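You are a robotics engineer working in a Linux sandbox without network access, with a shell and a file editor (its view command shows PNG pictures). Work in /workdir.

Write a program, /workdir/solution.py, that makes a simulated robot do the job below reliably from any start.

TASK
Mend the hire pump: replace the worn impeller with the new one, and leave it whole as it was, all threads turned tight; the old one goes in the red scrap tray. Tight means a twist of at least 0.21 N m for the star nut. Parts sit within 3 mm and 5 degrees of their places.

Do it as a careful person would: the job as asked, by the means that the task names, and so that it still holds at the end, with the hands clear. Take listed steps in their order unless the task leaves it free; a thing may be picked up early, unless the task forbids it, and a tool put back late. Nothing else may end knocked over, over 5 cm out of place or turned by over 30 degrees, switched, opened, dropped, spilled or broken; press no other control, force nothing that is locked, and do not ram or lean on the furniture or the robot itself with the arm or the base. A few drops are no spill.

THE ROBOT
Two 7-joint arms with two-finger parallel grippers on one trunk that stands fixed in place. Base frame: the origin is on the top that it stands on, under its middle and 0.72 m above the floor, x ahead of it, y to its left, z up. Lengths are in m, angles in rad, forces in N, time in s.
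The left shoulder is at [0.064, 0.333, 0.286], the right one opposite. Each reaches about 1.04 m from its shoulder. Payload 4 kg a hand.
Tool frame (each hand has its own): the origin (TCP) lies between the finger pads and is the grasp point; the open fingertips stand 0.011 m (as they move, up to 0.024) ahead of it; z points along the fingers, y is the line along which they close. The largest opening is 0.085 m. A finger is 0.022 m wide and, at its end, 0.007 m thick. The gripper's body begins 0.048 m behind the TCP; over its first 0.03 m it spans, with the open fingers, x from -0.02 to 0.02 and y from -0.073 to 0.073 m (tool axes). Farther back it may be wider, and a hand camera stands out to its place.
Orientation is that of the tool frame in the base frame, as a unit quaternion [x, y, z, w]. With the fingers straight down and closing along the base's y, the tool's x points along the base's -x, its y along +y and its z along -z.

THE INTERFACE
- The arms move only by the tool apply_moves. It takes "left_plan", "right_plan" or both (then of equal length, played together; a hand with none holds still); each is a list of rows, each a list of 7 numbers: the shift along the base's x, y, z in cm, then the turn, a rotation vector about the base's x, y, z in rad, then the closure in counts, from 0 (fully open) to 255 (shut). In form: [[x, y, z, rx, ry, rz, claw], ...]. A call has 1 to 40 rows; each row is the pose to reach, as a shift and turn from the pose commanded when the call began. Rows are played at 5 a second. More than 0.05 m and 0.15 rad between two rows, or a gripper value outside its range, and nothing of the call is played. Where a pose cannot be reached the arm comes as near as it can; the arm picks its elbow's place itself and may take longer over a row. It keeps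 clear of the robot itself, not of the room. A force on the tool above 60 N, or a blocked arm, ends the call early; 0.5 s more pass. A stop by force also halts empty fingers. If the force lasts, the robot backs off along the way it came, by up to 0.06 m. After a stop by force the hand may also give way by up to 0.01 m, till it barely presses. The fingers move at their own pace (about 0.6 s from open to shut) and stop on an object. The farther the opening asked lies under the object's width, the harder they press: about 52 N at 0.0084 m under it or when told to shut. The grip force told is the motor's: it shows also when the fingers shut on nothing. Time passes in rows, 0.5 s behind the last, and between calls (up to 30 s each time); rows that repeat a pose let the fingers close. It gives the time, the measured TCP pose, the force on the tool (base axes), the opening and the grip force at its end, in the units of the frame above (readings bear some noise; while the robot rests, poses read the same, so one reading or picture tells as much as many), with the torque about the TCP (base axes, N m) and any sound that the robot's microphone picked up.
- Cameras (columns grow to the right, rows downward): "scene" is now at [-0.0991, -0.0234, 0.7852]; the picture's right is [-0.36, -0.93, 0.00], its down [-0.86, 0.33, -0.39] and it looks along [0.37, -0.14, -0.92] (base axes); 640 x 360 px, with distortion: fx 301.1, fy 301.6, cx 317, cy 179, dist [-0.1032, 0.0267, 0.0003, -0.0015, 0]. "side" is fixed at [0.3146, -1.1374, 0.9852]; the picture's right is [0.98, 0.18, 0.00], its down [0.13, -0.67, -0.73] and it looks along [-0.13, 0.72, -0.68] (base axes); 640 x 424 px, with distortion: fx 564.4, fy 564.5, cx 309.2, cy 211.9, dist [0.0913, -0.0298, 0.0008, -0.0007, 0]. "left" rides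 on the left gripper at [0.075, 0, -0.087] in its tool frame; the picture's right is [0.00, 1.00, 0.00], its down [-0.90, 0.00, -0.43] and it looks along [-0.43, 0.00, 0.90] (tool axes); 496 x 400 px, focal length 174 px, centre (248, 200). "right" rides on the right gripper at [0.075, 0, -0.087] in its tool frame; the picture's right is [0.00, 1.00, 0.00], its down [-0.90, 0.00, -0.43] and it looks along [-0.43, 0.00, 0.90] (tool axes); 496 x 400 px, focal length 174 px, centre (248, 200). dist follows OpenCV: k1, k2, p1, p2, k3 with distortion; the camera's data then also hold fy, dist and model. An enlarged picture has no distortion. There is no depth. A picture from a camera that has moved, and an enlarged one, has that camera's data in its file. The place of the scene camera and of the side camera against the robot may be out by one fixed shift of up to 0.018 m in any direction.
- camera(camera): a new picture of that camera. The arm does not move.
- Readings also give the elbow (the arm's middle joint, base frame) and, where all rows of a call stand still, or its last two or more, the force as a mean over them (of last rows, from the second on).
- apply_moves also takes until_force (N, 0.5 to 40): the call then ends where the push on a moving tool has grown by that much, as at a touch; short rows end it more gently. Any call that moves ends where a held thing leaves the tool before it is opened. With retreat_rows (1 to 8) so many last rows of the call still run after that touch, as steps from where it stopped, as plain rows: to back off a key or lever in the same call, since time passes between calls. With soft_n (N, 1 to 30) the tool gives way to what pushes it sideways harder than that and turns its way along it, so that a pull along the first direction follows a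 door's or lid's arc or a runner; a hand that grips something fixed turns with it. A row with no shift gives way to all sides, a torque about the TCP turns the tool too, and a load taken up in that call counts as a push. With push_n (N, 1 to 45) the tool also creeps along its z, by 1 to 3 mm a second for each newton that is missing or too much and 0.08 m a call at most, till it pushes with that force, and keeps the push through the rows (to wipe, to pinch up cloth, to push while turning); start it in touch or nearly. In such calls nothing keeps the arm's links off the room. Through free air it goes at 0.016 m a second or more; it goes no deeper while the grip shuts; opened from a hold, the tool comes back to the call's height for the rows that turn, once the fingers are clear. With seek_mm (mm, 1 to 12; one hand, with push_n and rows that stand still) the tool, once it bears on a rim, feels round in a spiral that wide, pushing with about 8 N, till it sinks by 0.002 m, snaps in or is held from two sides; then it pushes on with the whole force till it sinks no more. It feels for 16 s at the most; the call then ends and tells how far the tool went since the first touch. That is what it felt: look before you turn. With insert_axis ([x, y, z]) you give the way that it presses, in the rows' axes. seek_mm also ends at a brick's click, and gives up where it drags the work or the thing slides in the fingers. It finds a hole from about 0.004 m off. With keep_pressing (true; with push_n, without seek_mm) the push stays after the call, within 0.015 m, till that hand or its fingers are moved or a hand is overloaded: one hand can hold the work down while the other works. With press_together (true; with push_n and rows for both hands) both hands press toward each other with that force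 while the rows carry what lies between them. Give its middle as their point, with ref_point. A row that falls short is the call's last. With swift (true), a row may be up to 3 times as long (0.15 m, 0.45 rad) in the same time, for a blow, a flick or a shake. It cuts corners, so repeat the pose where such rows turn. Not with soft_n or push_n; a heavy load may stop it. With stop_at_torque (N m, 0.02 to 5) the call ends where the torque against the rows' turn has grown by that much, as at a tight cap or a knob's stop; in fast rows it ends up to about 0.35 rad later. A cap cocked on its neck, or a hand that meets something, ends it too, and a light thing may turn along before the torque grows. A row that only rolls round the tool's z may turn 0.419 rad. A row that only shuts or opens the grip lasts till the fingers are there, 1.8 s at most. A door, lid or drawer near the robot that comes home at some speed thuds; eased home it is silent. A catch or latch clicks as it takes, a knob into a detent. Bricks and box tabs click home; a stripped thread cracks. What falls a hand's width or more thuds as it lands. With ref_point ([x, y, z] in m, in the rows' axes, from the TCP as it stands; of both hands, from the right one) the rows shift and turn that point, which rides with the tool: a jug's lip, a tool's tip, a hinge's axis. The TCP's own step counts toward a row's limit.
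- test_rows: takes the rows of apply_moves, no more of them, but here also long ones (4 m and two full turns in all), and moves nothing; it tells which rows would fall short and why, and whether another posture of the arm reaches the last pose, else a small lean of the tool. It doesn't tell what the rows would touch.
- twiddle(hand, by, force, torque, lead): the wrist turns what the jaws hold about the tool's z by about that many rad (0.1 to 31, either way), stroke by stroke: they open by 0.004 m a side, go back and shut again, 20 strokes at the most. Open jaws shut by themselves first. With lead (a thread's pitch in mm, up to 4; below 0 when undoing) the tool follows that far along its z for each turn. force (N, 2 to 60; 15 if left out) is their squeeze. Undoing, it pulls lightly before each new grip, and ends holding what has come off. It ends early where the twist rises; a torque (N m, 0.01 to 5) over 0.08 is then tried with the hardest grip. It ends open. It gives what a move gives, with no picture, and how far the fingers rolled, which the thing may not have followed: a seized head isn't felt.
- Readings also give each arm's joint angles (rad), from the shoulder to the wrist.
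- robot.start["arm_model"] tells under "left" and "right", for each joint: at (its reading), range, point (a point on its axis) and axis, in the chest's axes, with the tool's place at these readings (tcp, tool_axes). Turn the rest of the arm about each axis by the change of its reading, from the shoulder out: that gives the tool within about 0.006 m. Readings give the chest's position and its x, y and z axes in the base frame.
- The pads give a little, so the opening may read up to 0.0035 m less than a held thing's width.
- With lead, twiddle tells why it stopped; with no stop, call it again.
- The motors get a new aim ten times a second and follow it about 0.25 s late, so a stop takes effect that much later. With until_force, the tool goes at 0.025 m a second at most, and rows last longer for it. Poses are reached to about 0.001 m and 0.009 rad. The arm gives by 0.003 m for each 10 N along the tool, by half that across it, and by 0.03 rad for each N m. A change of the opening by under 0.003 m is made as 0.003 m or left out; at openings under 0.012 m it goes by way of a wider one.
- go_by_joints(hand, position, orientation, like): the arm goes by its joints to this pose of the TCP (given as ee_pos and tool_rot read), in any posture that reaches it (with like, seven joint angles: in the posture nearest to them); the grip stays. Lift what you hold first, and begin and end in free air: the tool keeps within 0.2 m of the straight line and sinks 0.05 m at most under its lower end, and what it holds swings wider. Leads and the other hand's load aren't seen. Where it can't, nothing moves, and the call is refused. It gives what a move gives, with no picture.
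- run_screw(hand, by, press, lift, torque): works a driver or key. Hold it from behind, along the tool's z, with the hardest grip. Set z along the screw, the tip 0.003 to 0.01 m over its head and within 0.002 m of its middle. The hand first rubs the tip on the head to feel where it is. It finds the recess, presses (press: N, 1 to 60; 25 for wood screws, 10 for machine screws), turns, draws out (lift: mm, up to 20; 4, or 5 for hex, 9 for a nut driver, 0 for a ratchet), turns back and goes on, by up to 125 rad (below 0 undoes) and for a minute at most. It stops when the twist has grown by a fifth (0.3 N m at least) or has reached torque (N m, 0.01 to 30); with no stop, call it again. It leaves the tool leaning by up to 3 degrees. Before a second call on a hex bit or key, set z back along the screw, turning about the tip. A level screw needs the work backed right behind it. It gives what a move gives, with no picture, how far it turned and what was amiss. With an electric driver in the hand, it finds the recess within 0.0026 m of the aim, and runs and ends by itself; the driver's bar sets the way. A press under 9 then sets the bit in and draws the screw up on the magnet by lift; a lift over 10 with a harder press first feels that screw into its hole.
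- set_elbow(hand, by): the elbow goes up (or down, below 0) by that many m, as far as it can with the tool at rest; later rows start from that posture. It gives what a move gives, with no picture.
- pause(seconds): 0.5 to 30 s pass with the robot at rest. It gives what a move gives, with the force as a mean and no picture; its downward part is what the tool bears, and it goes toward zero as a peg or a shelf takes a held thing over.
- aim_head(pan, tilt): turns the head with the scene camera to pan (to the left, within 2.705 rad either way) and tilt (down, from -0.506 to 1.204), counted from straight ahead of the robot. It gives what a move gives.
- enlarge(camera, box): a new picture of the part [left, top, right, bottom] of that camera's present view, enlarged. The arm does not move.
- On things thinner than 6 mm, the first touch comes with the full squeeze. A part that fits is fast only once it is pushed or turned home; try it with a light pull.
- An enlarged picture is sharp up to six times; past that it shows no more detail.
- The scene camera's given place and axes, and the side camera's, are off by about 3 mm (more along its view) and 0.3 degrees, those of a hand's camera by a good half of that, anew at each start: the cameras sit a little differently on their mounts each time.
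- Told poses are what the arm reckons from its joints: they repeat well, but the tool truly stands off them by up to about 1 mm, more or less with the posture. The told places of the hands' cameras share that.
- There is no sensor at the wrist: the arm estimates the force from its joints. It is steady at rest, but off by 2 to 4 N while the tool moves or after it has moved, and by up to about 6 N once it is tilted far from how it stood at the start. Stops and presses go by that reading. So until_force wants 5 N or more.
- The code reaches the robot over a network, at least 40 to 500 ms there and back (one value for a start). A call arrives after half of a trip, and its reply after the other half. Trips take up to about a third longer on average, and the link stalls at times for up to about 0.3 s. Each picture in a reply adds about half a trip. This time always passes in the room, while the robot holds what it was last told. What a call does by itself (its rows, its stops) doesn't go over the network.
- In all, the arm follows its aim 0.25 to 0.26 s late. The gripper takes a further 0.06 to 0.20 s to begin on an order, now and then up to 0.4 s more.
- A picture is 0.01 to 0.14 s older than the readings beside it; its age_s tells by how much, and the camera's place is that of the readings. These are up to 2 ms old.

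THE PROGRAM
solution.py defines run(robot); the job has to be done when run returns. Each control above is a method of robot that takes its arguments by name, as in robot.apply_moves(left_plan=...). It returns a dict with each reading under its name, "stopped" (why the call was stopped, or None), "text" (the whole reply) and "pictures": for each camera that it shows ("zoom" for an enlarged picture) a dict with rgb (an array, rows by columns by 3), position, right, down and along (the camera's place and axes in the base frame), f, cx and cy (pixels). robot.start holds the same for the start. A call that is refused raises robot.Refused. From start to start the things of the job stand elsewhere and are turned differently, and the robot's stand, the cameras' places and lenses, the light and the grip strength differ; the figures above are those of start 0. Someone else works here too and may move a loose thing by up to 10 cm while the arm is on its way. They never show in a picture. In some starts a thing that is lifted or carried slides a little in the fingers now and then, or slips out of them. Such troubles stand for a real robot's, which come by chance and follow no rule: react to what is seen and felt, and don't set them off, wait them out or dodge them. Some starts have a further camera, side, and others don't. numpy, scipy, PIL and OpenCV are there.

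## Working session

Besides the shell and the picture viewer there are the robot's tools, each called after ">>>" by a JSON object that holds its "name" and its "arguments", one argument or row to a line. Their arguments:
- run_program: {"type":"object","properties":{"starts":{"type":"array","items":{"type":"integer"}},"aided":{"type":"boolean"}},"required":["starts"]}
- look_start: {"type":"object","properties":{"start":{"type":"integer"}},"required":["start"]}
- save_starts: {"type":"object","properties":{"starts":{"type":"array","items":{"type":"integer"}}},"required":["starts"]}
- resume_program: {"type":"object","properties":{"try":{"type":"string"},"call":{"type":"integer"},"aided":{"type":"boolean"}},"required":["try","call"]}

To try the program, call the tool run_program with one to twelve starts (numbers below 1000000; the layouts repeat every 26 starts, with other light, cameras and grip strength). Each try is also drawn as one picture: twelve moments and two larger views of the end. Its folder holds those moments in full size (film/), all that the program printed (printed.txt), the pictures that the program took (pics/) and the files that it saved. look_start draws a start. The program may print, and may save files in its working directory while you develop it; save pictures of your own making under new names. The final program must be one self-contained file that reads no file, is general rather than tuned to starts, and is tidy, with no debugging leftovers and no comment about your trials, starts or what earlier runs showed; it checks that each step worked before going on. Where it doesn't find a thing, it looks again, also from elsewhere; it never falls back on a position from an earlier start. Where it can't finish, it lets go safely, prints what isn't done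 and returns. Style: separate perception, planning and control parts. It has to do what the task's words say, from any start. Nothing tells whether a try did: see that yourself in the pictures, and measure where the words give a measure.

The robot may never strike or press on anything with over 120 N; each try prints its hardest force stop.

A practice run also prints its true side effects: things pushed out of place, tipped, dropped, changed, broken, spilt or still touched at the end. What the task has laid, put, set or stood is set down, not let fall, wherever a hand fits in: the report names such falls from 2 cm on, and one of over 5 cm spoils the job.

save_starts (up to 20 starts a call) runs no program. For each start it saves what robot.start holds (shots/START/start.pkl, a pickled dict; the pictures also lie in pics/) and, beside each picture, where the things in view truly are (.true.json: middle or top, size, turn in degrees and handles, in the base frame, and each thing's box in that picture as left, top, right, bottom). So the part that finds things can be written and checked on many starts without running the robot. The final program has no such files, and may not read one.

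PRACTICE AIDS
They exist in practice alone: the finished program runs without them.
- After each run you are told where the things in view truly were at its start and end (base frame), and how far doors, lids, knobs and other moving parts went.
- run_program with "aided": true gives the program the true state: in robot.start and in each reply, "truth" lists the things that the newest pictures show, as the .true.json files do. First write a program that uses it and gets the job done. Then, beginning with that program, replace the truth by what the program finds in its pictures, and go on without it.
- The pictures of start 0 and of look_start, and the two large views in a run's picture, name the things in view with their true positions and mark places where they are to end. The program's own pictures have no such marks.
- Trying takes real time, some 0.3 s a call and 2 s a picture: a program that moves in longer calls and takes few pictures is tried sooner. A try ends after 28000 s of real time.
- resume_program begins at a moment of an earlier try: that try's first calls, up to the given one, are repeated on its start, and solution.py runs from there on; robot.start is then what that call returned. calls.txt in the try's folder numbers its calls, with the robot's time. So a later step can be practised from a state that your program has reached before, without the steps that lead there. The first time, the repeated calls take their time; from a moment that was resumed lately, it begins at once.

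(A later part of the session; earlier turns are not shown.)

View /workdir/runs/031_start104/film.png

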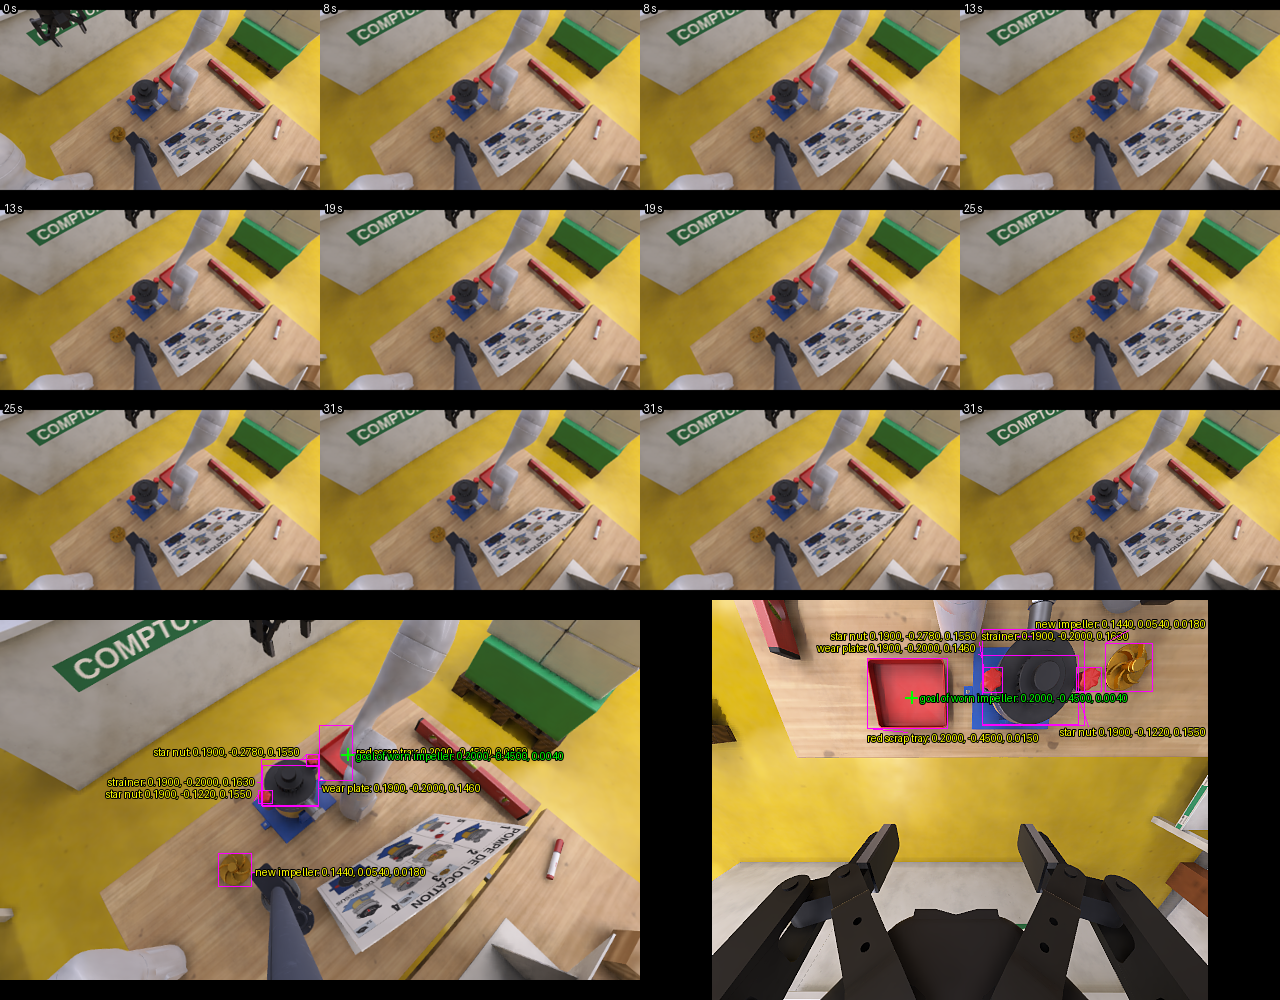

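View /workdir/runs/031_start397/film.png

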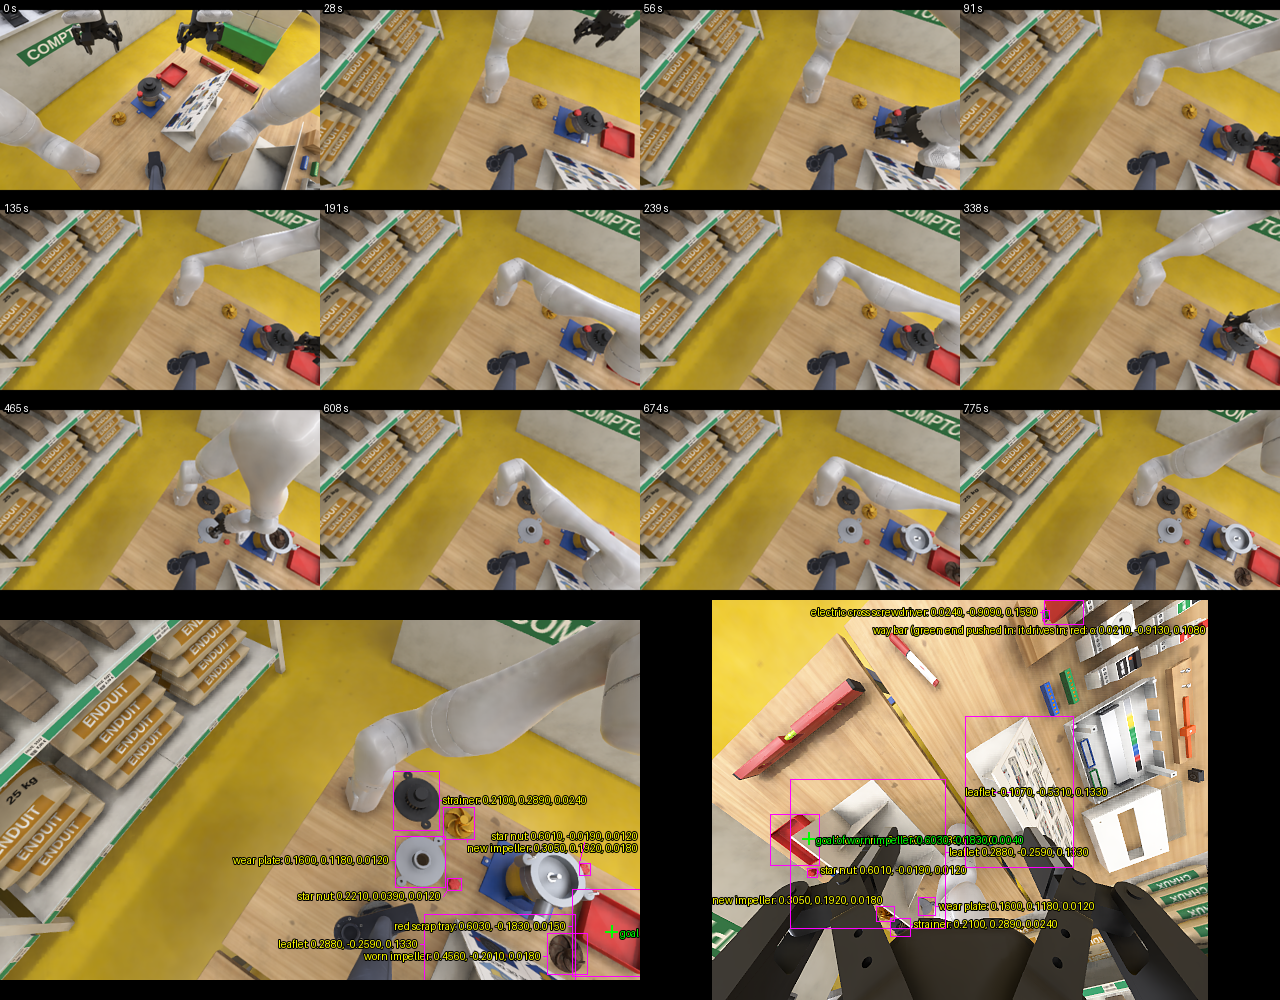

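```bash
cd /workdir && sed -n 520,780p solution.py
```

```text
        pose = align(shape, views, pose, np.minimum(spread, [0.0015] * 3 + [0.0015 / shape.radius] * 3))
    pose, _, support = refine(shape, views, pose, guess, spread)
    return pose, support


class TopView:
    """A view redrawn as if seen from above, true to scale for what lies at height z."""

    def __init__(self, view, centre, half, z, cell):
        steps = np.arange(-half, half + cell / 2, cell)
        self.points = np.stack(np.meshgrid(centre[0] + steps, centre[1] + steps, [z], indexing="ij"), -1)[:, :, 0]
        self.view, self.cell = view, cell
        self.pixels = view.project(self.points)
        self.seen = view.shows(self.points)

    def mask(self, colour):
        return self.view.sample(self.view.mask(colour), self.pixels) * self.seen

    def grid(self, radius):
        size = int(radius / self.cell) + 3
        return np.mgrid[-size:size + 1, -size:size + 1] * self.cell

    @staticmethod
    def mean_under(image, kernel):
        return cv2.filter2D(image.astype(np.float32), -1, kernel / np.abs(kernel).sum(), borderType=cv2.BORDER_CONSTANT)

    def share(self, colour, outer, inner=0.0):
        """For each cell, the share of a disc or ring round it that has the colour."""
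        radial = np.hypot(*self.grid(outer))
        return self.mean_under(self.mask(colour), 1.0 * ((radial <= outer) & (radial >= inner)))

    def ring_score(self, radius):
        """For each cell, how much of a circle round it runs along edges."""
        dx, dy = np.gradient(cv2.GaussianBlur(self.view.sample(self.view.tone, self.pixels), (0, 0), 0.8), axis=(0, 1))
        gain = self.seen / ((dx * dx + dy * dy).sum(-1) + (0.6 * EDGE_CONTRAST) ** 2)
        x, y = self.grid(radius)
        ring, angle = np.exp(-0.5 * ((np.hypot(x, y) - radius) / self.cell) ** 2), 2 * np.arctan2(y, x)
        return 2 / np.pi * (self.mean_under(gain * (dx * dx - dy * dy).sum(-1), ring * np.cos(angle))
                            + self.mean_under(gain * (2 * dx * dy).sum(-1), ring * np.sin(angle)))

    def peaks(self, score, least, count):
        """The places of the best local maxima of a score, best first."""
        crest = (score == ndimage.maximum_filter(score, int(0.025 / self.cell))) & (score > least)
        return self.points[crest][np.argsort(-score[crest])[:count]]


def circle(radius, z, count=24, x=0.0):
    angle = np.linspace(0, 2 * np.pi, count, endpoint=False)
    return np.stack([x + radius * np.cos(angle), radius * np.sin(angle), np.full(count, z)], -1)


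def facing_outlet(pump, views):
    """The pump's pose, turned if need be so that its y axis points along the grey outlet pipe."""
    pipe = [(x, y, 0.13) for x, y in product((-0.007, 0, 0.007), np.linspace(0.08, 0.11, 6))]
    return max(pump, pump.turned_about(pump.p, np.pi), key=lambda pose: sum(view.share("grey", pose.apply(pipe)) for view in views))


def find_pump(view):
    """The pump's rough pose in a far view: a black disc between two red nuts, on a blue foot."""
    top = TopView(view, (0.2, 0.0), 0.8, 0.145, 0.003)
    best, best_score = None, 0.1
    for x, y, _ in top.peaks(top.share("black", 0.06) * (0.2 + top.ring_score(FLANGE_RADIUS)), 0.15, 12):
        poses = [Pose.level(x, y, 0, yaw) for yaw in np.arange(0, np.pi, 0.04)]
        red = [min(view.share("red", pose.apply(np.vstack([circle(r, 0.16, 10, side) for r in (0.005, 0.012)])))
                   for side in (-STUD_X, STUD_X)) for pose in poses]
        red = ndimage.gaussian_filter1d(red, 1.5, mode="wrap")
        pose = poses[red.argmax()]
        score = red.max() * min(1.0, 4 * view.share("blue", pose.apply(circle(0.08, 0.008, 48))))
        if score > best_score:
            best, best_score = facing_outlet(pose, [view]), score
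    return best


def find_tray(views, near, reach):
    """The tray's pose: the place within reach of another where a red rectangle of its size stands on bare wood."""
    best, best_score = None, 0.35
    for view in views:
        top = TopView(view, near, reach + 0.12, TRAY_RIM - 0.005, 0.004)
        red, wood = top.mask("red"), top.mask("wood") * (1 - top.mask("rust"))
        within = np.linalg.norm((top.points - near)[..., :2], axis=-1) < reach
        x, y = top.grid(0.14)
        for yaw in np.arange(0, np.pi, np.pi / 24):
            beyond = np.maximum(np.abs(x * np.cos(yaw) + y * np.sin(yaw)) - TRAY_HALF[0],
                                np.abs(y * np.cos(yaw) - x * np.sin(yaw)) - TRAY_HALF[1])
            score = within * (top.mean_under(red - 3 * wood, 1.0 * (beyond < 0))
                              - top.mean_under(red, 1.0 * ((beyond > 0) & (beyond < 0.02))))
            if score.max() > best_score:
                best_score = score.max()
                best = Pose.level(*top.points.reshape(-1, 3)[score.argmax()][:2], 0, yaw)
    return best


def shows_colour(kind, views, pose):
    """Whether some view has a part's colour all over its widest face."""
    radius, height = kind.disc
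    rings = [pose.apply(circle(share * radius, height)) for share in (0.55, 0.8)]
    return max(min(view.share(kind.colour, ring, of_seen=True) for ring in rings) for view in views) > 0.4


def measure(kind, views, guess, shift, spin=0.0, tip=(0.0, 0.0)):
    """A part's pose near a guess, or None where the views do not show it there."""
    pose, support = fit(kind.shape, views, guess, shift, min(spin, kind.period / 2), tip)
    least = 0.27 if kind is NUT and len(views) > 1 else 0.38
    return pose if support > least and shows_colour(kind, views, pose) else None


def measure_held(kind, view, grip):
    """The pose of a part that was taken with a grip and may have slid between the pads, or None."""
    expected = view.tool @ grip.inverse()
    across = Pose.level(0, 0, 0, np.arctan2(grip.R[1, 1], grip.R[0, 1]))
    pose = measure(kind, [view.within(expected @ across)], across.inverse(), (0.001, 0.005, 0.003),
                   np.pi if kind is NUT else 0.2, (0.1, 0.01))
    if pose is None:
        return None
    pose = across @ pose
    return expected @ (pose if kind.has_ears else pose @ Pose.level(0, 0, 0, -pose.yaw))


def patches(kind, view, near, reach):
    """Places level with another and within reach of it, where the view has a patch of a part's colour and size."""
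    radius = kind.disc[0]
    top = TopView(view, near, reach + 2 * radius, near[2], np.clip(view.pixel_size(near), reach / 200, radius / 5))
    score = top.share(kind.colour, 0.8 * radius) - 1.7 * top.share(kind.colour, 1.6 * radius + 0.015, 1.6 * radius)
    return [place for place in top.peaks(score, 0.35, 12) if np.linalg.norm(place - near) < reach]


def patch_centre(kind, views, near):
    """The point near a place at which the views agree on a patch of a part's colour."""
    steps = np.linspace(-1, 1, 31) * (0.02 + kind.disc[0] / 2)
    grid = near + np.stack(np.meshgrid(steps, steps, steps), -1).reshape(len(steps), -1, 3)
    score = sum(view.sample(cv2.GaussianBlur(view.mask(kind.colour), (0, 0), 0.5 * kind.disc[0] / view.pixel_size(near)),
                            view.project(grid), cv2.BORDER_CONSTANT) for view in views)
    return grid.reshape(-1, 3)[score.argmax()]


ATTITUDES = [turn(azimuth * UP) @ turn((tilt, 0, 0)) for tilt in np.linspace(0, np.pi, 9)
             for azimuth in np.linspace(0, 2 * np.pi, max(int(14 * np.sin(tilt)), 1), endpoint=False)]


def evidence(shape, views, pose):
    """By how many more of a shape's rim points lie on edges than would by chance; less if it does not rest on the bench."""
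    found = [EdgeProfiles(shape, pose, view, 0.001) for view in views]
    lowest = pose.apply(shape.points)[:, 2].min()
    weight = np.interp(lowest, (-0.005, -0.003, 0.003, 0.005), (0.0, 1.0, 1.0, 0.5))
    return weight * sum((profiles.nearest(0.0003)[1] - 0.15).sum() for profiles in found if profiles.count)


def measure_loose(kind, views, near):
    """The pose of a part that lies level or any way up near a place, from views of several sides, or None."""
    centre, slack = patch_centre(kind, views, near), 0.002 + 0.12 * kind.disc[0]
    guesses = [Pose(centre, attitude) @ Pose((0, 0, -kind.middle)) for attitude in ATTITUDES]
    rough = sorted((search(kind.shape, views, guess, np.repeat((slack, 0.15), 3), 600) for guess in guesses), key=lambda hit: -hit[1])
    poses = [measure(kind, views, Pose(near - kind.middle * UP), (0.02, 0.02, 0), np.pi)]
    for guess in guesses[:1] + [guess for guess, _ in rough[:7]]:
        pose = measure(kind, [view.within(guess) for view in views], Pose(), [slack] * 3, np.pi, (0.12, 0.12))
        poses.append(pose and guess @ pose)
    scores = [evidence(kind.shape, views, pose) if pose else 0 for pose in poses]
    return poses[np.argmax(scores)] if max(scores) > 0 else None


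def locate(kind, view, near, reach):
    """The poses of the parts of a kind that stand upright on the bench, within reach of a place."""
    radius, height = kind.disc
    cell = np.clip(view.pixel_size(near), reach / 200, radius / 5)
    top = TopView(view, near, reach + 1.6 * radius, height, cell)
    score = top.share(kind.colour, 0.85 * radius) * (0.3 + top.ring_score(radius))
    score *= np.minimum(top.share("wood", 1.5 * radius + 0.02, 1.5 * radius) / 0.4, 1)
    found = [measure(kind, [view], Pose.level(x, y, 0), (2 * cell + 0.002, 2 * cell + 0.002, 0), np.pi)
             for x, y, _ in top.peaks(score, 0.15, 4)]
    return [pose for pose in found if pose is not None]


class Bench:
    """Where the bench top is bare, and which space over it may be taken by things unknown."""
    CELL, LOW, HIGH = 0.01, np.array([-0.6, -0.9, 0.0]), np.array([0.9, 0.9, 0.28])

    def __init__(self, views, known, pump):
        axes = [np.arange(low, high + 1e-6, self.CELL) for low, high in zip(self.LOW, self.HIGH)]
        points = np.stack(np.meshgrid(*axes, indexing="ij"), -1)
        self.points = points[:, :, 0]
        bare, hollow = np.zeros(points.shape[:2], bool), np.zeros(points.shape[:3], bool)
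        for view in views:
            pixels = view.project(points)
            wood = cv2.morphologyEx(view.mask("wood"), cv2.MORPH_OPEN, np.ones((3, 3)))
            background = cv2.erode(cv2.morphologyEx(wood + view.mask("floor"), cv2.MORPH_CLOSE, np.ones((2, 2))), np.ones((5, 5)))
            bare |= view.sample(wood, pixels[:, :, 0], cv2.BORDER_CONSTANT) > 0.5
            hollow |= view.sample(background, pixels.reshape(len(pixels), -1, 2), cv2.BORDER_CONSTANT).reshape(hollow.shape) > 0.5
        explained = np.min([block.gap(self.points) for block in known], 0) < 0.02
        self.bare = self.top_round(pump, bare | explained)
        self.room = (ndimage.distance_transform_edt(self.bare) - ndimage.distance_transform_edt(~self.bare) - 0.5) * self.CELL
        self.inland = self.depth_in_hull(self.bare)
        self.taken = self.grow(hollow, explained)
        self.clearance = (ndimage.distance_transform_edt(~self.taken) - 0.5) * self.CELL
        self.heights = ndimage.maximum_filter((self.taken * axes[2]).max(-1), 11)

    def top_round(self, pump, bare):
        """The connected bare area round the pump, with knots and stains filled in."""
        holes, _ = ndimage.label(~bare)
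        bare = bare | (np.bincount(holes.ravel()) <= 9)[holes]
        areas, _ = ndimage.label(ndimage.binary_opening(bare, iterations=2))
        return areas == areas[tuple(np.rint((pump.p - self.LOW)[:2] / self.CELL).astype(int))]

    def depth_in_hull(self, area):
        """How far each cell lies inside the convex hull of an area."""
        hull = cv2.fillConvexPoly(np.zeros(area.shape, np.uint8), cv2.convexHull(np.argwhere(area)[:, ::-1].astype(np.int32)), 1)
        return ndimage.distance_transform_edt(hull) * self.CELL

    def grow(self, hollow, explained):
        """Space that no view looked through and that rises, upright or leaning, from a covered patch of the top."""
        covered = (self.inland > 2.1 * self.CELL) & ~explained & ~(self.bare & hollow[:, :, 0])
        taken = np.zeros(hollow.shape, bool)
        layer = ndimage.binary_opening(covered, np.ones((2, 2))) & ~ndimage.binary_erosion(self.bare, iterations=2)
        for level in range(hollow.shape[2]):
            taken[:, :, level] = layer = layer & ~hollow[:, :, level] & ~explained
            if level % 3:
                layer = ndimage.binary_dilation(layer, np.ones((3, 3)) if level % 3 == 1 else None)
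        return taken

    def lookup(self, grid, points):
        index = np.moveaxis((points - self.LOW)[..., :grid.ndim], -1, 0) / self.CELL
        return ndimage.map_coordinates(grid, index, order=1, mode="nearest")

    def room_at(self, points):
        """How far the top is bare round each point; below zero, how far off the bare top it is."""
        return self.lookup(self.room, points)

    def brink(self, points):
        """From 0 to 1, how close each point is to the bench's edge."""
        return np.clip(1 - self.lookup(self.inland, points) / 0.2, 0, 1)

    def hurdle(self, start, points):
        """The greatest height of the unknown things between a place and each of the points."""
        return self.lookup(self.heights, np.linspace(start, points, 20)).max(0)

    def distance(self, points):
        """How far each point is from space that may be taken."""
        return np.hypot(np.maximum(self.lookup(self.clearance, points), 0), np.maximum(points[..., 2] - self.HIGH[2], 0))


MOUNT_SPREAD = np.array([0.0015, 0.0015, 0.002, 0.0008, 0.0008, 0.0008])


def calibrate(views, rough):
    """From close views all round the whole pump: its pose and the camera's correction.

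    Returns None if the views do not bear the pump out.
    """
    places = [fit(PUMP_LID, [view], rough, (0.025, 0.025, 0.005))[0].p for view in views]
    system = [np.hstack([np.eye(3)[:, :2], -view.told.R]) for view in views] + [0.2 * np.eye(5)[2:]]
    solution = np.linalg.lstsq(np.vstack(system), np.concatenate(places + [np.zeros(3)]), rcond=None)[0]
    for view in views:
        view.correct(np.array([*solution[2:], 0, 0, 0]))
    pump = Pose.level(solution[0], solution[1], 0, rough.yaw)
    pump, correction, support = refine(PUMP_LID, views, pump, pump, (0.01, 0.01, 0, 0, 0, 0), MOUNT_SPREAD)
    nuts, supports = zip(*(fit(NUT_SHAPE, views, pump @ Pose((x, 0, 0.143)), (0.008, 0.008, 0), np.pi / 6)
                           for x in (-STUD_X, STUD_X)))
    span = nuts[1].p - nuts[0].p
    if min(support, *supports) < 0.3 or abs(np.linalg.norm(span) - 2 * STUD_X) > 0.002:
        return None
    return Pose.level(*pump.p, np.arctan2(span[1], span[0])), correction
```

```bash
cd /workdir && cat src/c_planning.py
```

```text
# ================================================================== planning

HOVER = 0.06
FULL_OPENING = 0.0853
PAD_REACH = 0.017  # from the TCP to where the shut fingers' tips bear
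YAWS = np.arange(12) * np.pi / 6
LEANS = (0.0, -0.1, 0.1, -0.2, 0.2, -0.3, 0.3, -0.45, 0.45, 0.6)
LEAN_RANGE = (-1.1, 0.63)
NUT_TUMBLES = ((0.55, 0.018), (-1.02, 0.019), (np.pi / 2, 0.0175), (-np.pi / 2, 0.0175),  # lean, height of the pads
               (2.12, 0.008), (-2.59, 0.0095), (np.pi, 0.013))


class Setback(Exception):
    """A step did not work out; it may be tried again."""


class NoWay(Setback):
    """No plan was found for the next move."""


def heading(tool):
    """The compass direction of the tool's x axis, on which its camera sits."""
    return Pose(R=tool.R @ FINGERS_DOWN).yaw + np.pi


def lean_of(tool):
    return np.arctan2(-tool.R[..., 2, 0], -tool.R[..., 2, 2])


def tool_pose(place, direction, lean=0.0):
    """Fingers down at a place, the camera toward a direction, the wrist leaning toward the camera."""
    return Pose(place, turn((direction + np.pi) * UP) @ FINGERS_DOWN @ turn((0, -lean, 0)))


def grips(kind, at_pump=True):
    """The tool's poses in a part's frame in which it can hold the part.

    At the pump a nut is held upright, and a part with ears so that the camera sees both of them.
    """
    holds = [(lean, kind.grip_height - PAD_REACH + 0.011 * abs(np.sin(lean))) for lean in LEANS]
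    if kind is NUT:
        holds = holds[:1] if at_pump else holds + list(NUT_TUMBLES)
    directions = (np.pi / 2,) if not kind.has_ears else (np.pi / 2, -np.pi / 2) if at_pump else YAWS
    return [tool_pose((0, 0, z), direction, lean) @ Pose((0, 0, -PAD_REACH)) for (lean, z), direction in product(holds, directions)]


def hand_spheres(opening, kind=None, grip=None):
    """The fingers, gripper, camera, wrist and any held part as spheres (x, y, z, radius) in the tool frame."""
    half = opening / 2
    side = [(0, half + 0.002, 0.012, 0.01), (0, half + 0.007, -0.012, 0.013), (0, half + 0.014, -0.04, 0.018),
            (0, 0.05, -0.07, 0.022), (0.08, 0.02, -0.1, 0.028)]
    middle = [(0, 0, -0.1, 0.04), (0, 0, -0.15, 0.046), (0, 0, -0.22, 0.052), (0, 0, -0.3, 0.06)]
    held = [(*point, 0) for point in grip.inverse().apply(kind.shape.points[::5])] if kind else []
    return np.array([(x, sign * y, z, radius) for x, y, z, radius in side for sign in (1, -1)] + middle + held)


def crowding(room):
    """The cost of having only so much room."""
    return np.where(room > 0.005, 0.02 / np.clip(room, 0.005, 0.05), np.inf)


class Reach:
    """Where one arm can hold its tool, and how it gets from pose to pose."""
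    UPPER_ARM, FOREARM, HAND, NEAREST, FARTHEST = 0.4208, 0.3145, 0.3095, 0.255, 0.722
    BEND_LIMIT, ROLL_LIMIT, SWING_OUT, SWING_IN = 2.0, 2.75, 2.6, 1.65

    def __init__(self, shoulder):
        self.shoulder, self.side = np.array(shoulder, float), np.sign(shoulder[1])

    def wrist(self, tool):
        return tool.p - self.HAND * tool.R[..., 2]

    def swing(self, point):
        return np.arctan2(point[..., 1] - self.shoulder[1], point[..., 0] - self.shoulder[0])

    def place(self, swing, radial, z):
        return np.array([*(self.shoulder[:2] + radial * np.array([np.cos(swing), np.sin(swing)])), z])

    def perch(self, swing):
        """A place high over everything, at which the upper arm stands upright."""
        return self.place(swing, 0.31, self.shoulder[2] + 0.15)

    def roll(self, tool):
        """The tool's turn about the vertical from where its camera points away from the arm's base."""
        return wrap(heading(tool) - self.swing(self.wrist(tool)))

    def bend(self, tool):
        """The angle between forearm and tool, with the elbow up."""
        span = self.wrist(tool) - self.shoulder
        length, along = np.linalg.norm(span, axis=-1, keepdims=True), unit(span)
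        cosine = np.clip((length ** 2 + self.FOREARM ** 2 - self.UPPER_ARM ** 2) / (2 * length * self.FOREARM), -1, 1)
        forearm = cosine * along - np.sqrt(1 - cosine ** 2) * unit(UP - along * along[..., 2:])
        return np.arccos(np.clip((forearm * tool.R[..., 2]).sum(-1), -1, 1))

    def slack(self, tool):
        """How far a pose is from the arm's limits, in m; angles count by a lever."""
        wrist = self.wrist(tool)
        span, radial = (np.linalg.norm((wrist - self.shoulder)[..., :axes], axis=-1) for axes in (3, 2))
        outward = self.swing(wrist) * self.side
        return np.min([span - self.NEAREST, self.FARTHEST - span, radial - 0.2, 0.15 * (self.BEND_LIMIT - self.bend(tool)),
                       0.1 * (self.ROLL_LIMIT - abs(self.roll(tool))), 0.1 * (self.SWING_OUT - outward),
                       0.3 * (self.SWING_IN + outward)], 0)

    def strain(self, points):
        """How far the worst of some points lies outside the ring in which the arm works easily."""
        return max(abs(np.linalg.norm((points - self.shoulder)[:, :2], axis=1) - 0.455).max() - 0.2, 0)

    def carried(self, tool, place):
        """The tool at another place, with the wrist left as it is."""
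        return Pose(place, turn((self.swing(place) - self.swing(tool.p)) * UP) @ tool.R)

    def leg(self, start, goal, stride, step):
        """Poses from start to goal: straight, but bent round the base, and never winding the wrist past its end."""
        spin = (self.swing(self.wrist(goal)) - self.swing(self.wrist(start))) + (self.roll(goal) - self.roll(start))
        tip = turn_vector(turn(-spin * UP) @ goal.R @ start.R.T)
        share = np.linspace(0, 1, 101)
        turns = turn(np.outer(share, spin * UP)) @ turn(np.outer(share, tip)) @ start.R
        places = start.p + np.outer(share, goal.p - start.p)
        outward = (places - self.HAND * turns[:, :, 2] - self.shoulder)[:, :2]
        radial = np.linalg.norm(outward, axis=1)
        least = np.minimum(radial[0] + share * (radial[-1] - radial[0]), 0.38)
        places[:, :2] += unit(outward) * np.maximum(least - radial, 0)[:, None]
        cost = np.maximum(np.linalg.norm(np.diff(places, axis=0), axis=1) / stride,
                          np.hypot(spin, np.linalg.norm(tip)) / 100 / step)
        cost = np.concatenate([[0], np.cumsum(cost + 1e-9)])
        marks = np.interp(np.linspace(0, cost[-1], int(np.ceil(cost[-1])) + 1)[1:], cost, share)
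        return Pose(np.transpose([np.interp(marks, share, column) for column in places.T]),
                    turn(np.outer(marks, spin * UP)) @ turn(np.outer(marks, tip)) @ start.R)

    def route(self, corners, stride, step=0.135):
        """Poses through some corners, the first left out, at most a stride and a step of turn apart."""
        return [pose for start, goal in zip(corners, corners[1:]) for pose in self.leg(start, goal, stride, step)]


@dataclass(eq=False)
class Part:
    """One of the pump's parts: where it was last known to be, and its place in the pump."""
    kind: Kind
    pose: Pose
    home: Pose
    where: str  # "pump", "loose", "hand" or "lost"
    shunned: list = field(default_factory=list)  # spots on the bench that did not serve for it

    def is_home_at(self, pose):
        twist, rise = wrap(pose.yaw - self.home.yaw, np.pi) * self.kind.has_ears, pose.p[2] - self.home.p[2]
        return pose.tilt < 0.12 and apart(pose, self.home) < 0.004 and abs(twist) < 0.08 and -0.003 < rise < 0.009


class Site:
    """What is known to stand where."""
    MAST_FOOT = Block(Pose((0.02, 0, 0)), (0.025, 0), 0.05, 0.12)
    MAST = [Rod((0.0, 0, 0.1), (-0.13, 0, 0.75), 0.04), Rod((-0.12, -0.04, 0.78), (-0.12, 0.04, 0.78), 0.07)]

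    def __init__(self, shoulders):
        self.robot = [self.MAST_FOOT] + [Block(Pose((x, y, 0)), (0, 0), 0.05, z + 0.05) for x, y, z in shoulders]
        self.idle_arm, self.parts, self.to_park = [], [], []
        self.pump = self.tray = self.bench = None

    def blocks(self, but=()):
        blocks = self.robot + (pump_blocks(self.pump) if self.pump else []) + (tray_blocks(self.tray) if self.tray else [])
        standing = [part for part in self.parts if part not in but and part.where != "hand"]
        return blocks + [block for part in standing for block in part.kind.blocks(part.pose)]

    def distance(self, points, but=()):
        """How far each point is from everything that stands on the bench."""
        distances = [obstacle.distance(points) for obstacle in self.blocks(but) + self.MAST + self.idle_arm]
        return np.min(distances + [self.bench.distance(points) if self.bench else points[..., 2] - Bench.HIGH[2]], 0)

    def clearance(self, tools, spheres, but=(), bench_top=True):
        """For each pose of the tool, how far the spheres on it keep from everything."""
        points = tools.apply(spheres[:, :3])
        return (np.minimum(self.distance(points, but), points[..., 2] if bench_top else np.inf) - spheres[:, 3]).min(-1)

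    def room(self, points, but=()):
        """How far the bench is free round each point."""
        return np.min([self.bench.room_at(points)] + [block.gap(points) for block in self.blocks(but)], 0)

    def could_be(self, part, place):
        """Whether a place is one that a part may have come to, and not taken by its like."""
        taken = any(other is not part and other.kind is part.kind and other.where != "lost" and apart(other.pose, Pose(place)) < 0.025
                    for other in self.parts)
        solid = self.robot + tray_blocks(self.tray)[1:] if self.tray else self.robot
        on_bench = self.bench.room_at(place[None])[0] > (0.0 if part.kind is NUT else -0.06)
        return on_bench and not taken and all(block.gap(place) > 0.008 for block in solid)

    def note(self, part, pose):
        """Takes down where a part has been found, if it has. Its ears are taken not to have changed sides."""
        if pose is not None and part.kind.has_ears and pose.R[:, 0] @ part.pose.R[:, 0] < 0:
            pose = pose @ Pose.level(0, 0, 0, np.pi)
        if pose is None:
            part.where = "lost"
        elif part.is_home_at(pose):
            part.where, part.pose = "pump", part.home.raised(max(pose.p[2] - part.home.p[2], 0) * (part.kind is NUT))
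        elif pose.tilt < 0.08 and abs(pose.p[2]) < 0.003:
            part.where, part.pose = "loose", pose.levelled(0)
        else:
            upright_x = 0 if part.kind.has_ears else np.arctan2(-pose.R[2, 0], pose.R[2, 1])
            part.where, part.pose = "loose", pose @ Pose.level(0, 0, 0, upright_x)


@dataclass
class Spots:
    """Poses in which a part could be parked, with the circles that it would cover, their room and their cost."""
    poses: Pose
    centres: np.ndarray
    radii: np.ndarray
    room: np.ndarray
    cost: np.ndarray

    def costs_beside(self, circles=(), lanes=()):
        """The costs with some circles taken, and with some lanes over which other parts will be carried."""
        gaps = [(np.linalg.norm(self.centres - centre, axis=-1) - self.radii - radius).min(-1) for centre, radius in circles]
        overflown = sum(np.clip(0.5 - (lane.distance(self.poses.p) - self.radii[0]) / 0.06, 0, 1) for lane in lanes)
        return self.cost + crowding(np.min([self.room] + gaps, 0)) + 0.8 * overflown


class Planner:
    """Chooses grips, parking spots, viewpoints and paths for one arm."""
    RISES = (0, 0.03, 0.06, 0.1, 0.14, 0.19, 0.25)

    def __init__(self, site, reach):
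        self.site, self.reach = site, reach

    # ---- grips and spots

    def reach_costs(self, tools):
        """The cost for the arm of each pose of the tool; the fingers have to close about level."""
        slack, lean = np.minimum(self.reach.slack(tools), self.reach.slack(tools.raised(HOVER))), lean_of(tools)
        askew = abs(tools.R[:, 2, 1])
        costs = 0.4 * crowding(slack + 0.005) + 0.05 * abs(self.reach.roll(tools)) + abs(lean) + 3 * lean ** 2 + 3 * askew
        return np.where((askew < 0.25) & (lean > LEAN_RANGE[0]) & (lean < LEAN_RANGE[1]), costs, np.inf)

    def hold_costs(self, tools, part, costs):
        """Some costs of poses of the tool on a part, with the want of room for the hand added."""
        feasible, costs = np.isfinite(costs), costs.copy()
        if feasible.any():
            tools = tools[feasible]
            spheres = hand_spheres(part.kind.grip_width + 0.02)[4 if tools.p[0, 2] > part.kind.seat else 0:]
            rooms = [self.site.clearance(tools.raised(rise), spheres, [part], bench_top=False) for rise in (0, HOVER)]
            costs[feasible] += 0.6 * crowding(np.minimum(*rooms))
        return costs

    def best_hold(self, part, grip, poses):
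        """Of some poses of a part, the one that is easiest with a grip, and its cost. Round parts may be spun."""
        poses = Pose.stack(poses).spun([0] if part.kind.has_ears else np.arange(24) * np.pi / 12)
        costs = self.hold_costs(poses @ grip, part, self.reach_costs(poses @ grip))
        return poses[costs.argmin()], costs.min()

    def snatches(self, nut):
        """The easiest few grips on a nut from any side, for one that lies where no proper grip will do."""
        middle = nut.pose.apply((NUT.middle - 0.002) * UP)
        tools = Pose.stack([tool_pose(middle, direction, lean) @ Pose(R=turn((aside, 0, 0))) @ Pose((0, 0, -PAD_REACH))
                            for direction, lean, aside in product(YAWS, (0, -0.3, 0.3, -0.6, 0.55), (0, -0.24, 0.24))])
        return [nut.pose.inverse() @ tools[index] for index in self.hold_costs(tools, nut, self.reach_costs(tools)).argsort()[:4]]

    def picks(self, part, targets):
        """The ways to take a part so that it can be put at one of the targets, best first: its pose, grip, target."""
        ways, holds = [], grips(part.kind, part.where == "pump" or part.home in targets)
        if part.kind is NUT and part.shunned and abs(targets[0].tilt - part.pose.tilt) < 0.4 and part.home not in targets:
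            holds += self.snatches(part)
        for grip in holds:
            source, here = self.best_hold(part, grip, [part.pose])
            if np.isfinite(here):
                target, there = self.best_hold(part, grip, targets)
                ways.append((here + there, source, grip, target))
        return [way[1:] for way in sorted(ways, key=lambda way: way[0]) if np.isfinite(way[0])]

    def exposure(self, points, part):
        """The harm if a part fell at each point: it may strike other things, and a nut may roll off the bench."""
        strike = np.clip(0.5 - (self.site.room(points, [part]) - part.kind.disc[0]) / 0.06, 0, 1)
        return strike + 3 * self.site.bench.brink(points) * (part.kind is NUT)

    def spots(self, part, rest, holds):
        """Where on the bench a part could lie in a way of resting and be held by one of some grips, each with a cost."""
        site, (offsets, radii) = self.site, part.kind.footprint.T
        places = site.bench.points.reshape(-1, 3)[::2]
        places = places[(site.room(places, [part]) > radii[0] + 0.005) & (np.linalg.norm(places - site.pump.p, axis=1) < 0.6)]
        poses = Pose.every(places, YAWS)
        costs = np.array([cost + self.reach_costs(poses @ rest @ grip) for grip, cost in holds])
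        tools = Pose.stack([poses @ rest @ grip for grip, _ in holds])[costs.argmin(0), np.arange(len(poses.p))]
        home = part.home.levelled(0).p
        exposure = self.exposure(np.linspace(home, places, 20), part)
        carry = (1.5 + 5 * exposure.mean(0)) * np.linalg.norm(places - home, axis=1) + 0.4 * exposure[-1]
        carry += 25 * site.bench.hurdle(home, places)
        hemmed = np.clip(1 - site.distance(places[:, None] + circle(0.07, 0.1, 8), [part]) / 0.07, 0, 1).mean(1)
        cost = self.hold_costs(tools, part, costs.min(0)) + np.repeat(carry + 3 * hemmed, len(YAWS))
        cost += sum(3 * np.exp(-(np.linalg.norm(poses.p - spot.p, axis=1) / 0.06) ** 2) for spot in part.shunned)
        centres = poses.apply(np.outer(offsets, (1, 0, 0)))
        room = (site.room(centres, [part]) - radii).min(-1)
        best = np.argsort((cost + crowding(room)).reshape(-1, len(YAWS)), axis=1)[:, :4 if part.kind.has_ears or rest.tilt else 1]
        best = (best + len(YAWS) * np.arange(len(places))[:, None]).ravel()
        best = best[np.isfinite(cost[best] + crowding(room[best]))]
        return Spots(poses[best] @ rest, centres[best], radii, room[best], cost[best])

    def pump_holds(self, part):
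        return [(grip, self.best_hold(part, grip, [part.home])[1]) for grip in grips(part.kind)]

    def handy_spots(self, part, rest):
        """A choice of good spots from which this arm could take a part to the pump, or tumble it toward upright."""
        holds = self.pump_holds(part)
        if rest.tilt:
            tumbles = [grip for grip in grips(part.kind, False) if abs(abs(lean_of(grip)) - rest.tilt + np.pi / 4) < 0.25]
            holds = [(Pose.level(0, 0, 0, spin) @ grip, 0.0) for grip, spin in product(tumbles, (0, np.pi))]
        spots = self.spots(part, rest, holds)
        order = np.argsort(spots.costs_beside())
        return [spots.poses[index] for index in order[:len(order) // 2 + 1:len(order) // 150 + 1]]

    def parking(self, parts, grip):
        """A spot on the bench for each part, such that all of them fit; a part in the hand has its grip."""
        parts, pump = parts[::-1], self.site.pump.p
        waiting = [Rod(pump, part.pose.p, part.kind.disc[0]) for part in self.site.parts
                   if part.kind is NEW_IMPELLER and part.where == "loose"]
        options = [self.spots(part, Pose(), [(grip, 0.0)] if part.where == "hand" else self.pump_holds(part)) for part in parts]
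        best, least = None, np.inf
        if all(len(spots.cost) for spots in options):
            order = np.argsort(options[0].costs_beside())
            for first in np.concatenate([order[:40], order[40::max(len(order) // 80, 1)]]):
                plan, circles, lanes, total = {}, [], list(waiting), 0.0
                for part, spots in zip(parts, options):
                    costs = spots.costs_beside(circles, lanes)
                    index = costs.argmin() if plan else first
                    plan[part], total = spots.poses[index], total + costs[index]
                    circles += zip(spots.centres[index], spots.radii)
                    lanes.append(Rod(part.home.levelled(0).p, plan[part].p, part.kind.disc[0]))
                if total < least:
                    best, least = plan, total
        if best is None:
            raise NoWay("there is no room to put the parts down")
        return best

    def stroke(self, place, margin):
        """A wide, free and easy range of headings for the tool on a nut: the first and the last."""
        rolls = np.linspace(-2.4, 2.4, 49)
        tools = Pose.stack([tool_pose(place, self.reach.swing(place) + roll) for roll in rolls])
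        free = self.site.clearance(tools, hand_spheres(0.042)[6:]) > margin
        runs, _ = ndimage.label(free)
        easiest = sorted(rolls[free & (runs == np.bincount(runs, free).argmax())], key=abs)[:37]
        if len(easiest) < 8:
            raise NoWay("there is no room to turn the nut")
        return self.reach.swing(place) + np.array([min(easiest), max(easiest)])

    # ---- places to look from

    def stance_costs(self, tools):
        return 0.4 * crowding(self.reach.slack(tools)) + crowding(self.site.clearance(tools, hand_spheres(FULL_OPENING)) - 0.015)

    def viewpoint(self, place, roll=0.0):
        """A free pose near a place from which the camera looks down, rolled about as asked."""
        shifts = [(x, y, z) for x, y in product(np.arange(-3, 4) * 0.07, repeat=2) for z in (0, 0.05, 0.1)]
        tools = Pose.every(place + shifts, YAWS) @ tool_pose((0, 0, 0), 0)
        costs = self.stance_costs(tools) + 0.3 * abs(self.reach.roll(tools) - roll) + 10 * np.linalg.norm(tools.p - place, axis=1)
        if not np.isfinite(costs.min()):
            raise NoWay("there is no place to look from")
        return tools[costs.argmin()]

    def tour(self):
        """Places high over the bench, round the pump, that the hand can get to or near."""
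        places = []
        for place in self.site.pump.apply(np.vstack([circle(0.27, 0.37, 8), (0, 0, 0.37)])):
            with suppress(NoWay):
                nearest = self.viewpoint(place).p
                if all(np.linalg.norm(nearest - other) > 0.12 for other in places):
                    places.append(nearest)
        return sorted(places, key=lambda place: -self.reach.swing(place) * self.reach.side)

    def lookouts(self, part, place, eye):
        """Poses from which the camera, at `eye` on the tool, sees a part at a place from side after side."""
        size = 1 + 4 * part.kind.shape.radius
        sights = [eye + scale * size * np.array([ahead, aside, 0.17])
                  for scale, ahead, aside in product((1, 1.3, 1.7), (-0.015, 0.03), (-0.15, -0.07, 0, 0.07, 0.15))]
        tools = Pose.stack([tool_pose(place, direction) @ Pose(-sight) for sight, direction in product(sights, YAWS)])
        rays = tools.apply(eye[None])[:, 0] - place
        gaps = self.site.distance(place + np.linspace(0.15, 0.9, 20)[:, None, None] * rays, [part]).min(0)
        costs = self.stance_costs(tools) + 0.1 * abs(self.reach.roll(tools)) + 3 * np.linalg.norm(rays, axis=1)
        costs += 250 * np.clip(0.015 - gaps, 0, 0.03) + 4 * abs(unit(rays)[:, 2] - 0.75) * (part.kind is NUT)
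        while costs.min() < 12:
            best = costs.argmin()
            yield tools[best]
            costs = costs + 12 * np.exp(-(np.linalg.norm(unit(rays) - unit(rays[best]), axis=1) / 0.45) ** 2)

    def clear_above(self, tool):
        """The pose, raised as far as the open hand needs to be clear."""
        tools = Pose.stack([tool.raised(rise) for rise in np.arange(0, 0.1, 0.02)])
        return tools[np.minimum(self.site.clearance(tools, hand_spheres(FULL_OPENING)), 0.015).argmax()]

    # ---- paths

    def rolling(self, hub, start, goal):
        """The two middle corners of a way on which the wrist rolls high over a place or, with none, on the move."""
        if hub is None:
            return start, goal
        hub = np.array([*hub[:2], max(start.p[2], goal.p[2])])
        return self.reach.carried(start, hub), self.reach.carried(goal, hub)

    def stepping(self, hub, like, start, goal):
        """The two middle corners of a way that is level but for a step over a place, made with the wrist as in a pose."""
        return [self.reach.carried(like, np.array([*hub[:2], end.p[2]])) for end in (start, goal)]

    def ways(self, start, goal, load):
        """Ways up, across and down, each as its sort and its six corners."""
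        between = self.reach.place((self.reach.swing(start.p) + self.reach.swing(goal.p)) / 2, 0.45, 0)
        hubs = [None, start.p, goal.p, between] + ([self.site.pump.p] if self.site.pump else [])
        step = goal.p[2] - start.p[2]
        level = [(max(step, 0) + rise, max(-step, 0) + rise) for rise in (0, 0.015, 0.03, 0.045, 0.07)]
        sorts = [(partial(self.rolling, hub), [*level, *product(self.RISES, repeat=2)]) for hub in hubs]
        if load:
            hubs = self.site.pump.apply(np.vstack([circle(radius, 0, 20) for radius in (0.15, 0.19, 0.24)]))
            hubs = hubs[self.site.room(hubs, [load]) > load.kind.disc[0] + 0.01]
            hubs = sorted(hubs, key=lambda hub: apart(start, Pose(hub)) + apart(goal, Pose(hub)))[:14]
            low = list(product(self.RISES[:3], repeat=2))
            sorts += [(partial(self.stepping, hub, like), low) for hub, like in product(hubs, (start, goal))]
        for sort, (middle, rises) in enumerate(sorts):
            for up, down in rises:
                first, last = start.raised(up), goal.raised(down)
                yield sort, [start, first, *middle(first, last), last, goal]

    def efforts(self, ways, load):
        """The cost of each way by its length and, with a load, by how far and onto what that could fall."""
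        places = np.array([[corner.p for corner in corners] for corners in ways])
        lengths = np.linalg.norm(np.diff(places, axis=1), axis=-1)
        weights = 1.0
        if load:
            points = np.linspace(places[:, :-1], places[:, 1:], 12)
            fall = np.clip((points[..., 2] - load.kind.grip_height) / 0.15, 0, 1.5)
            weights += (fall * (2 + 10 * self.exposure(points, load))).mean(0)
        return (lengths * weights + 0.05 * (lengths > 0.002)).sum(-1)

    def hazard(self, corners, spheres, but):
        """The cost of passing close to things on a way; it is endless if the way is blocked or out of reach."""
        route = Pose.stack([corners[0], *self.reach.route(corners, 0.01)])
        slack = self.reach.slack(route)
        if slack.min() < min(0, slack[0], slack[-1]) - 0.004:
            return np.inf
        room = self.site.clearance(route, spheres, but)
        if room.min() < min(0.003, room[0] - 0.002):
            return np.inf
        return (0.075 * np.maximum(1 - room / 0.03, 0) ** 2 + 4 * np.maximum(1 - room / 0.011, 0)).sum()

    def paths(self, start, goal, spheres, but=(), load=None):
        """Free ways from start to goal as lists of corners: the best of each sort, best first."""
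        sorts, ways = zip(*self.ways(start, goal, load))
        queue = sorted((cost, index, False) for index, cost in enumerate(self.efforts(ways, load)))
        offered = set()
        while queue and np.isfinite(queue[0][0]):
            cost, index, weighed = heappop(queue)
            corners = [corner for corner, after in zip(ways[index][1:], ways[index][2:])
                       if not (alike(corner, after) or alike(corner, start))] + [goal]
            if sorts[index] not in offered and weighed:
                offered.add(sorts[index])
                yield corners
            elif sorts[index] not in offered:
                heappush(queue, (cost + self.hazard([start, *corners], spheres, but), index, True))
```

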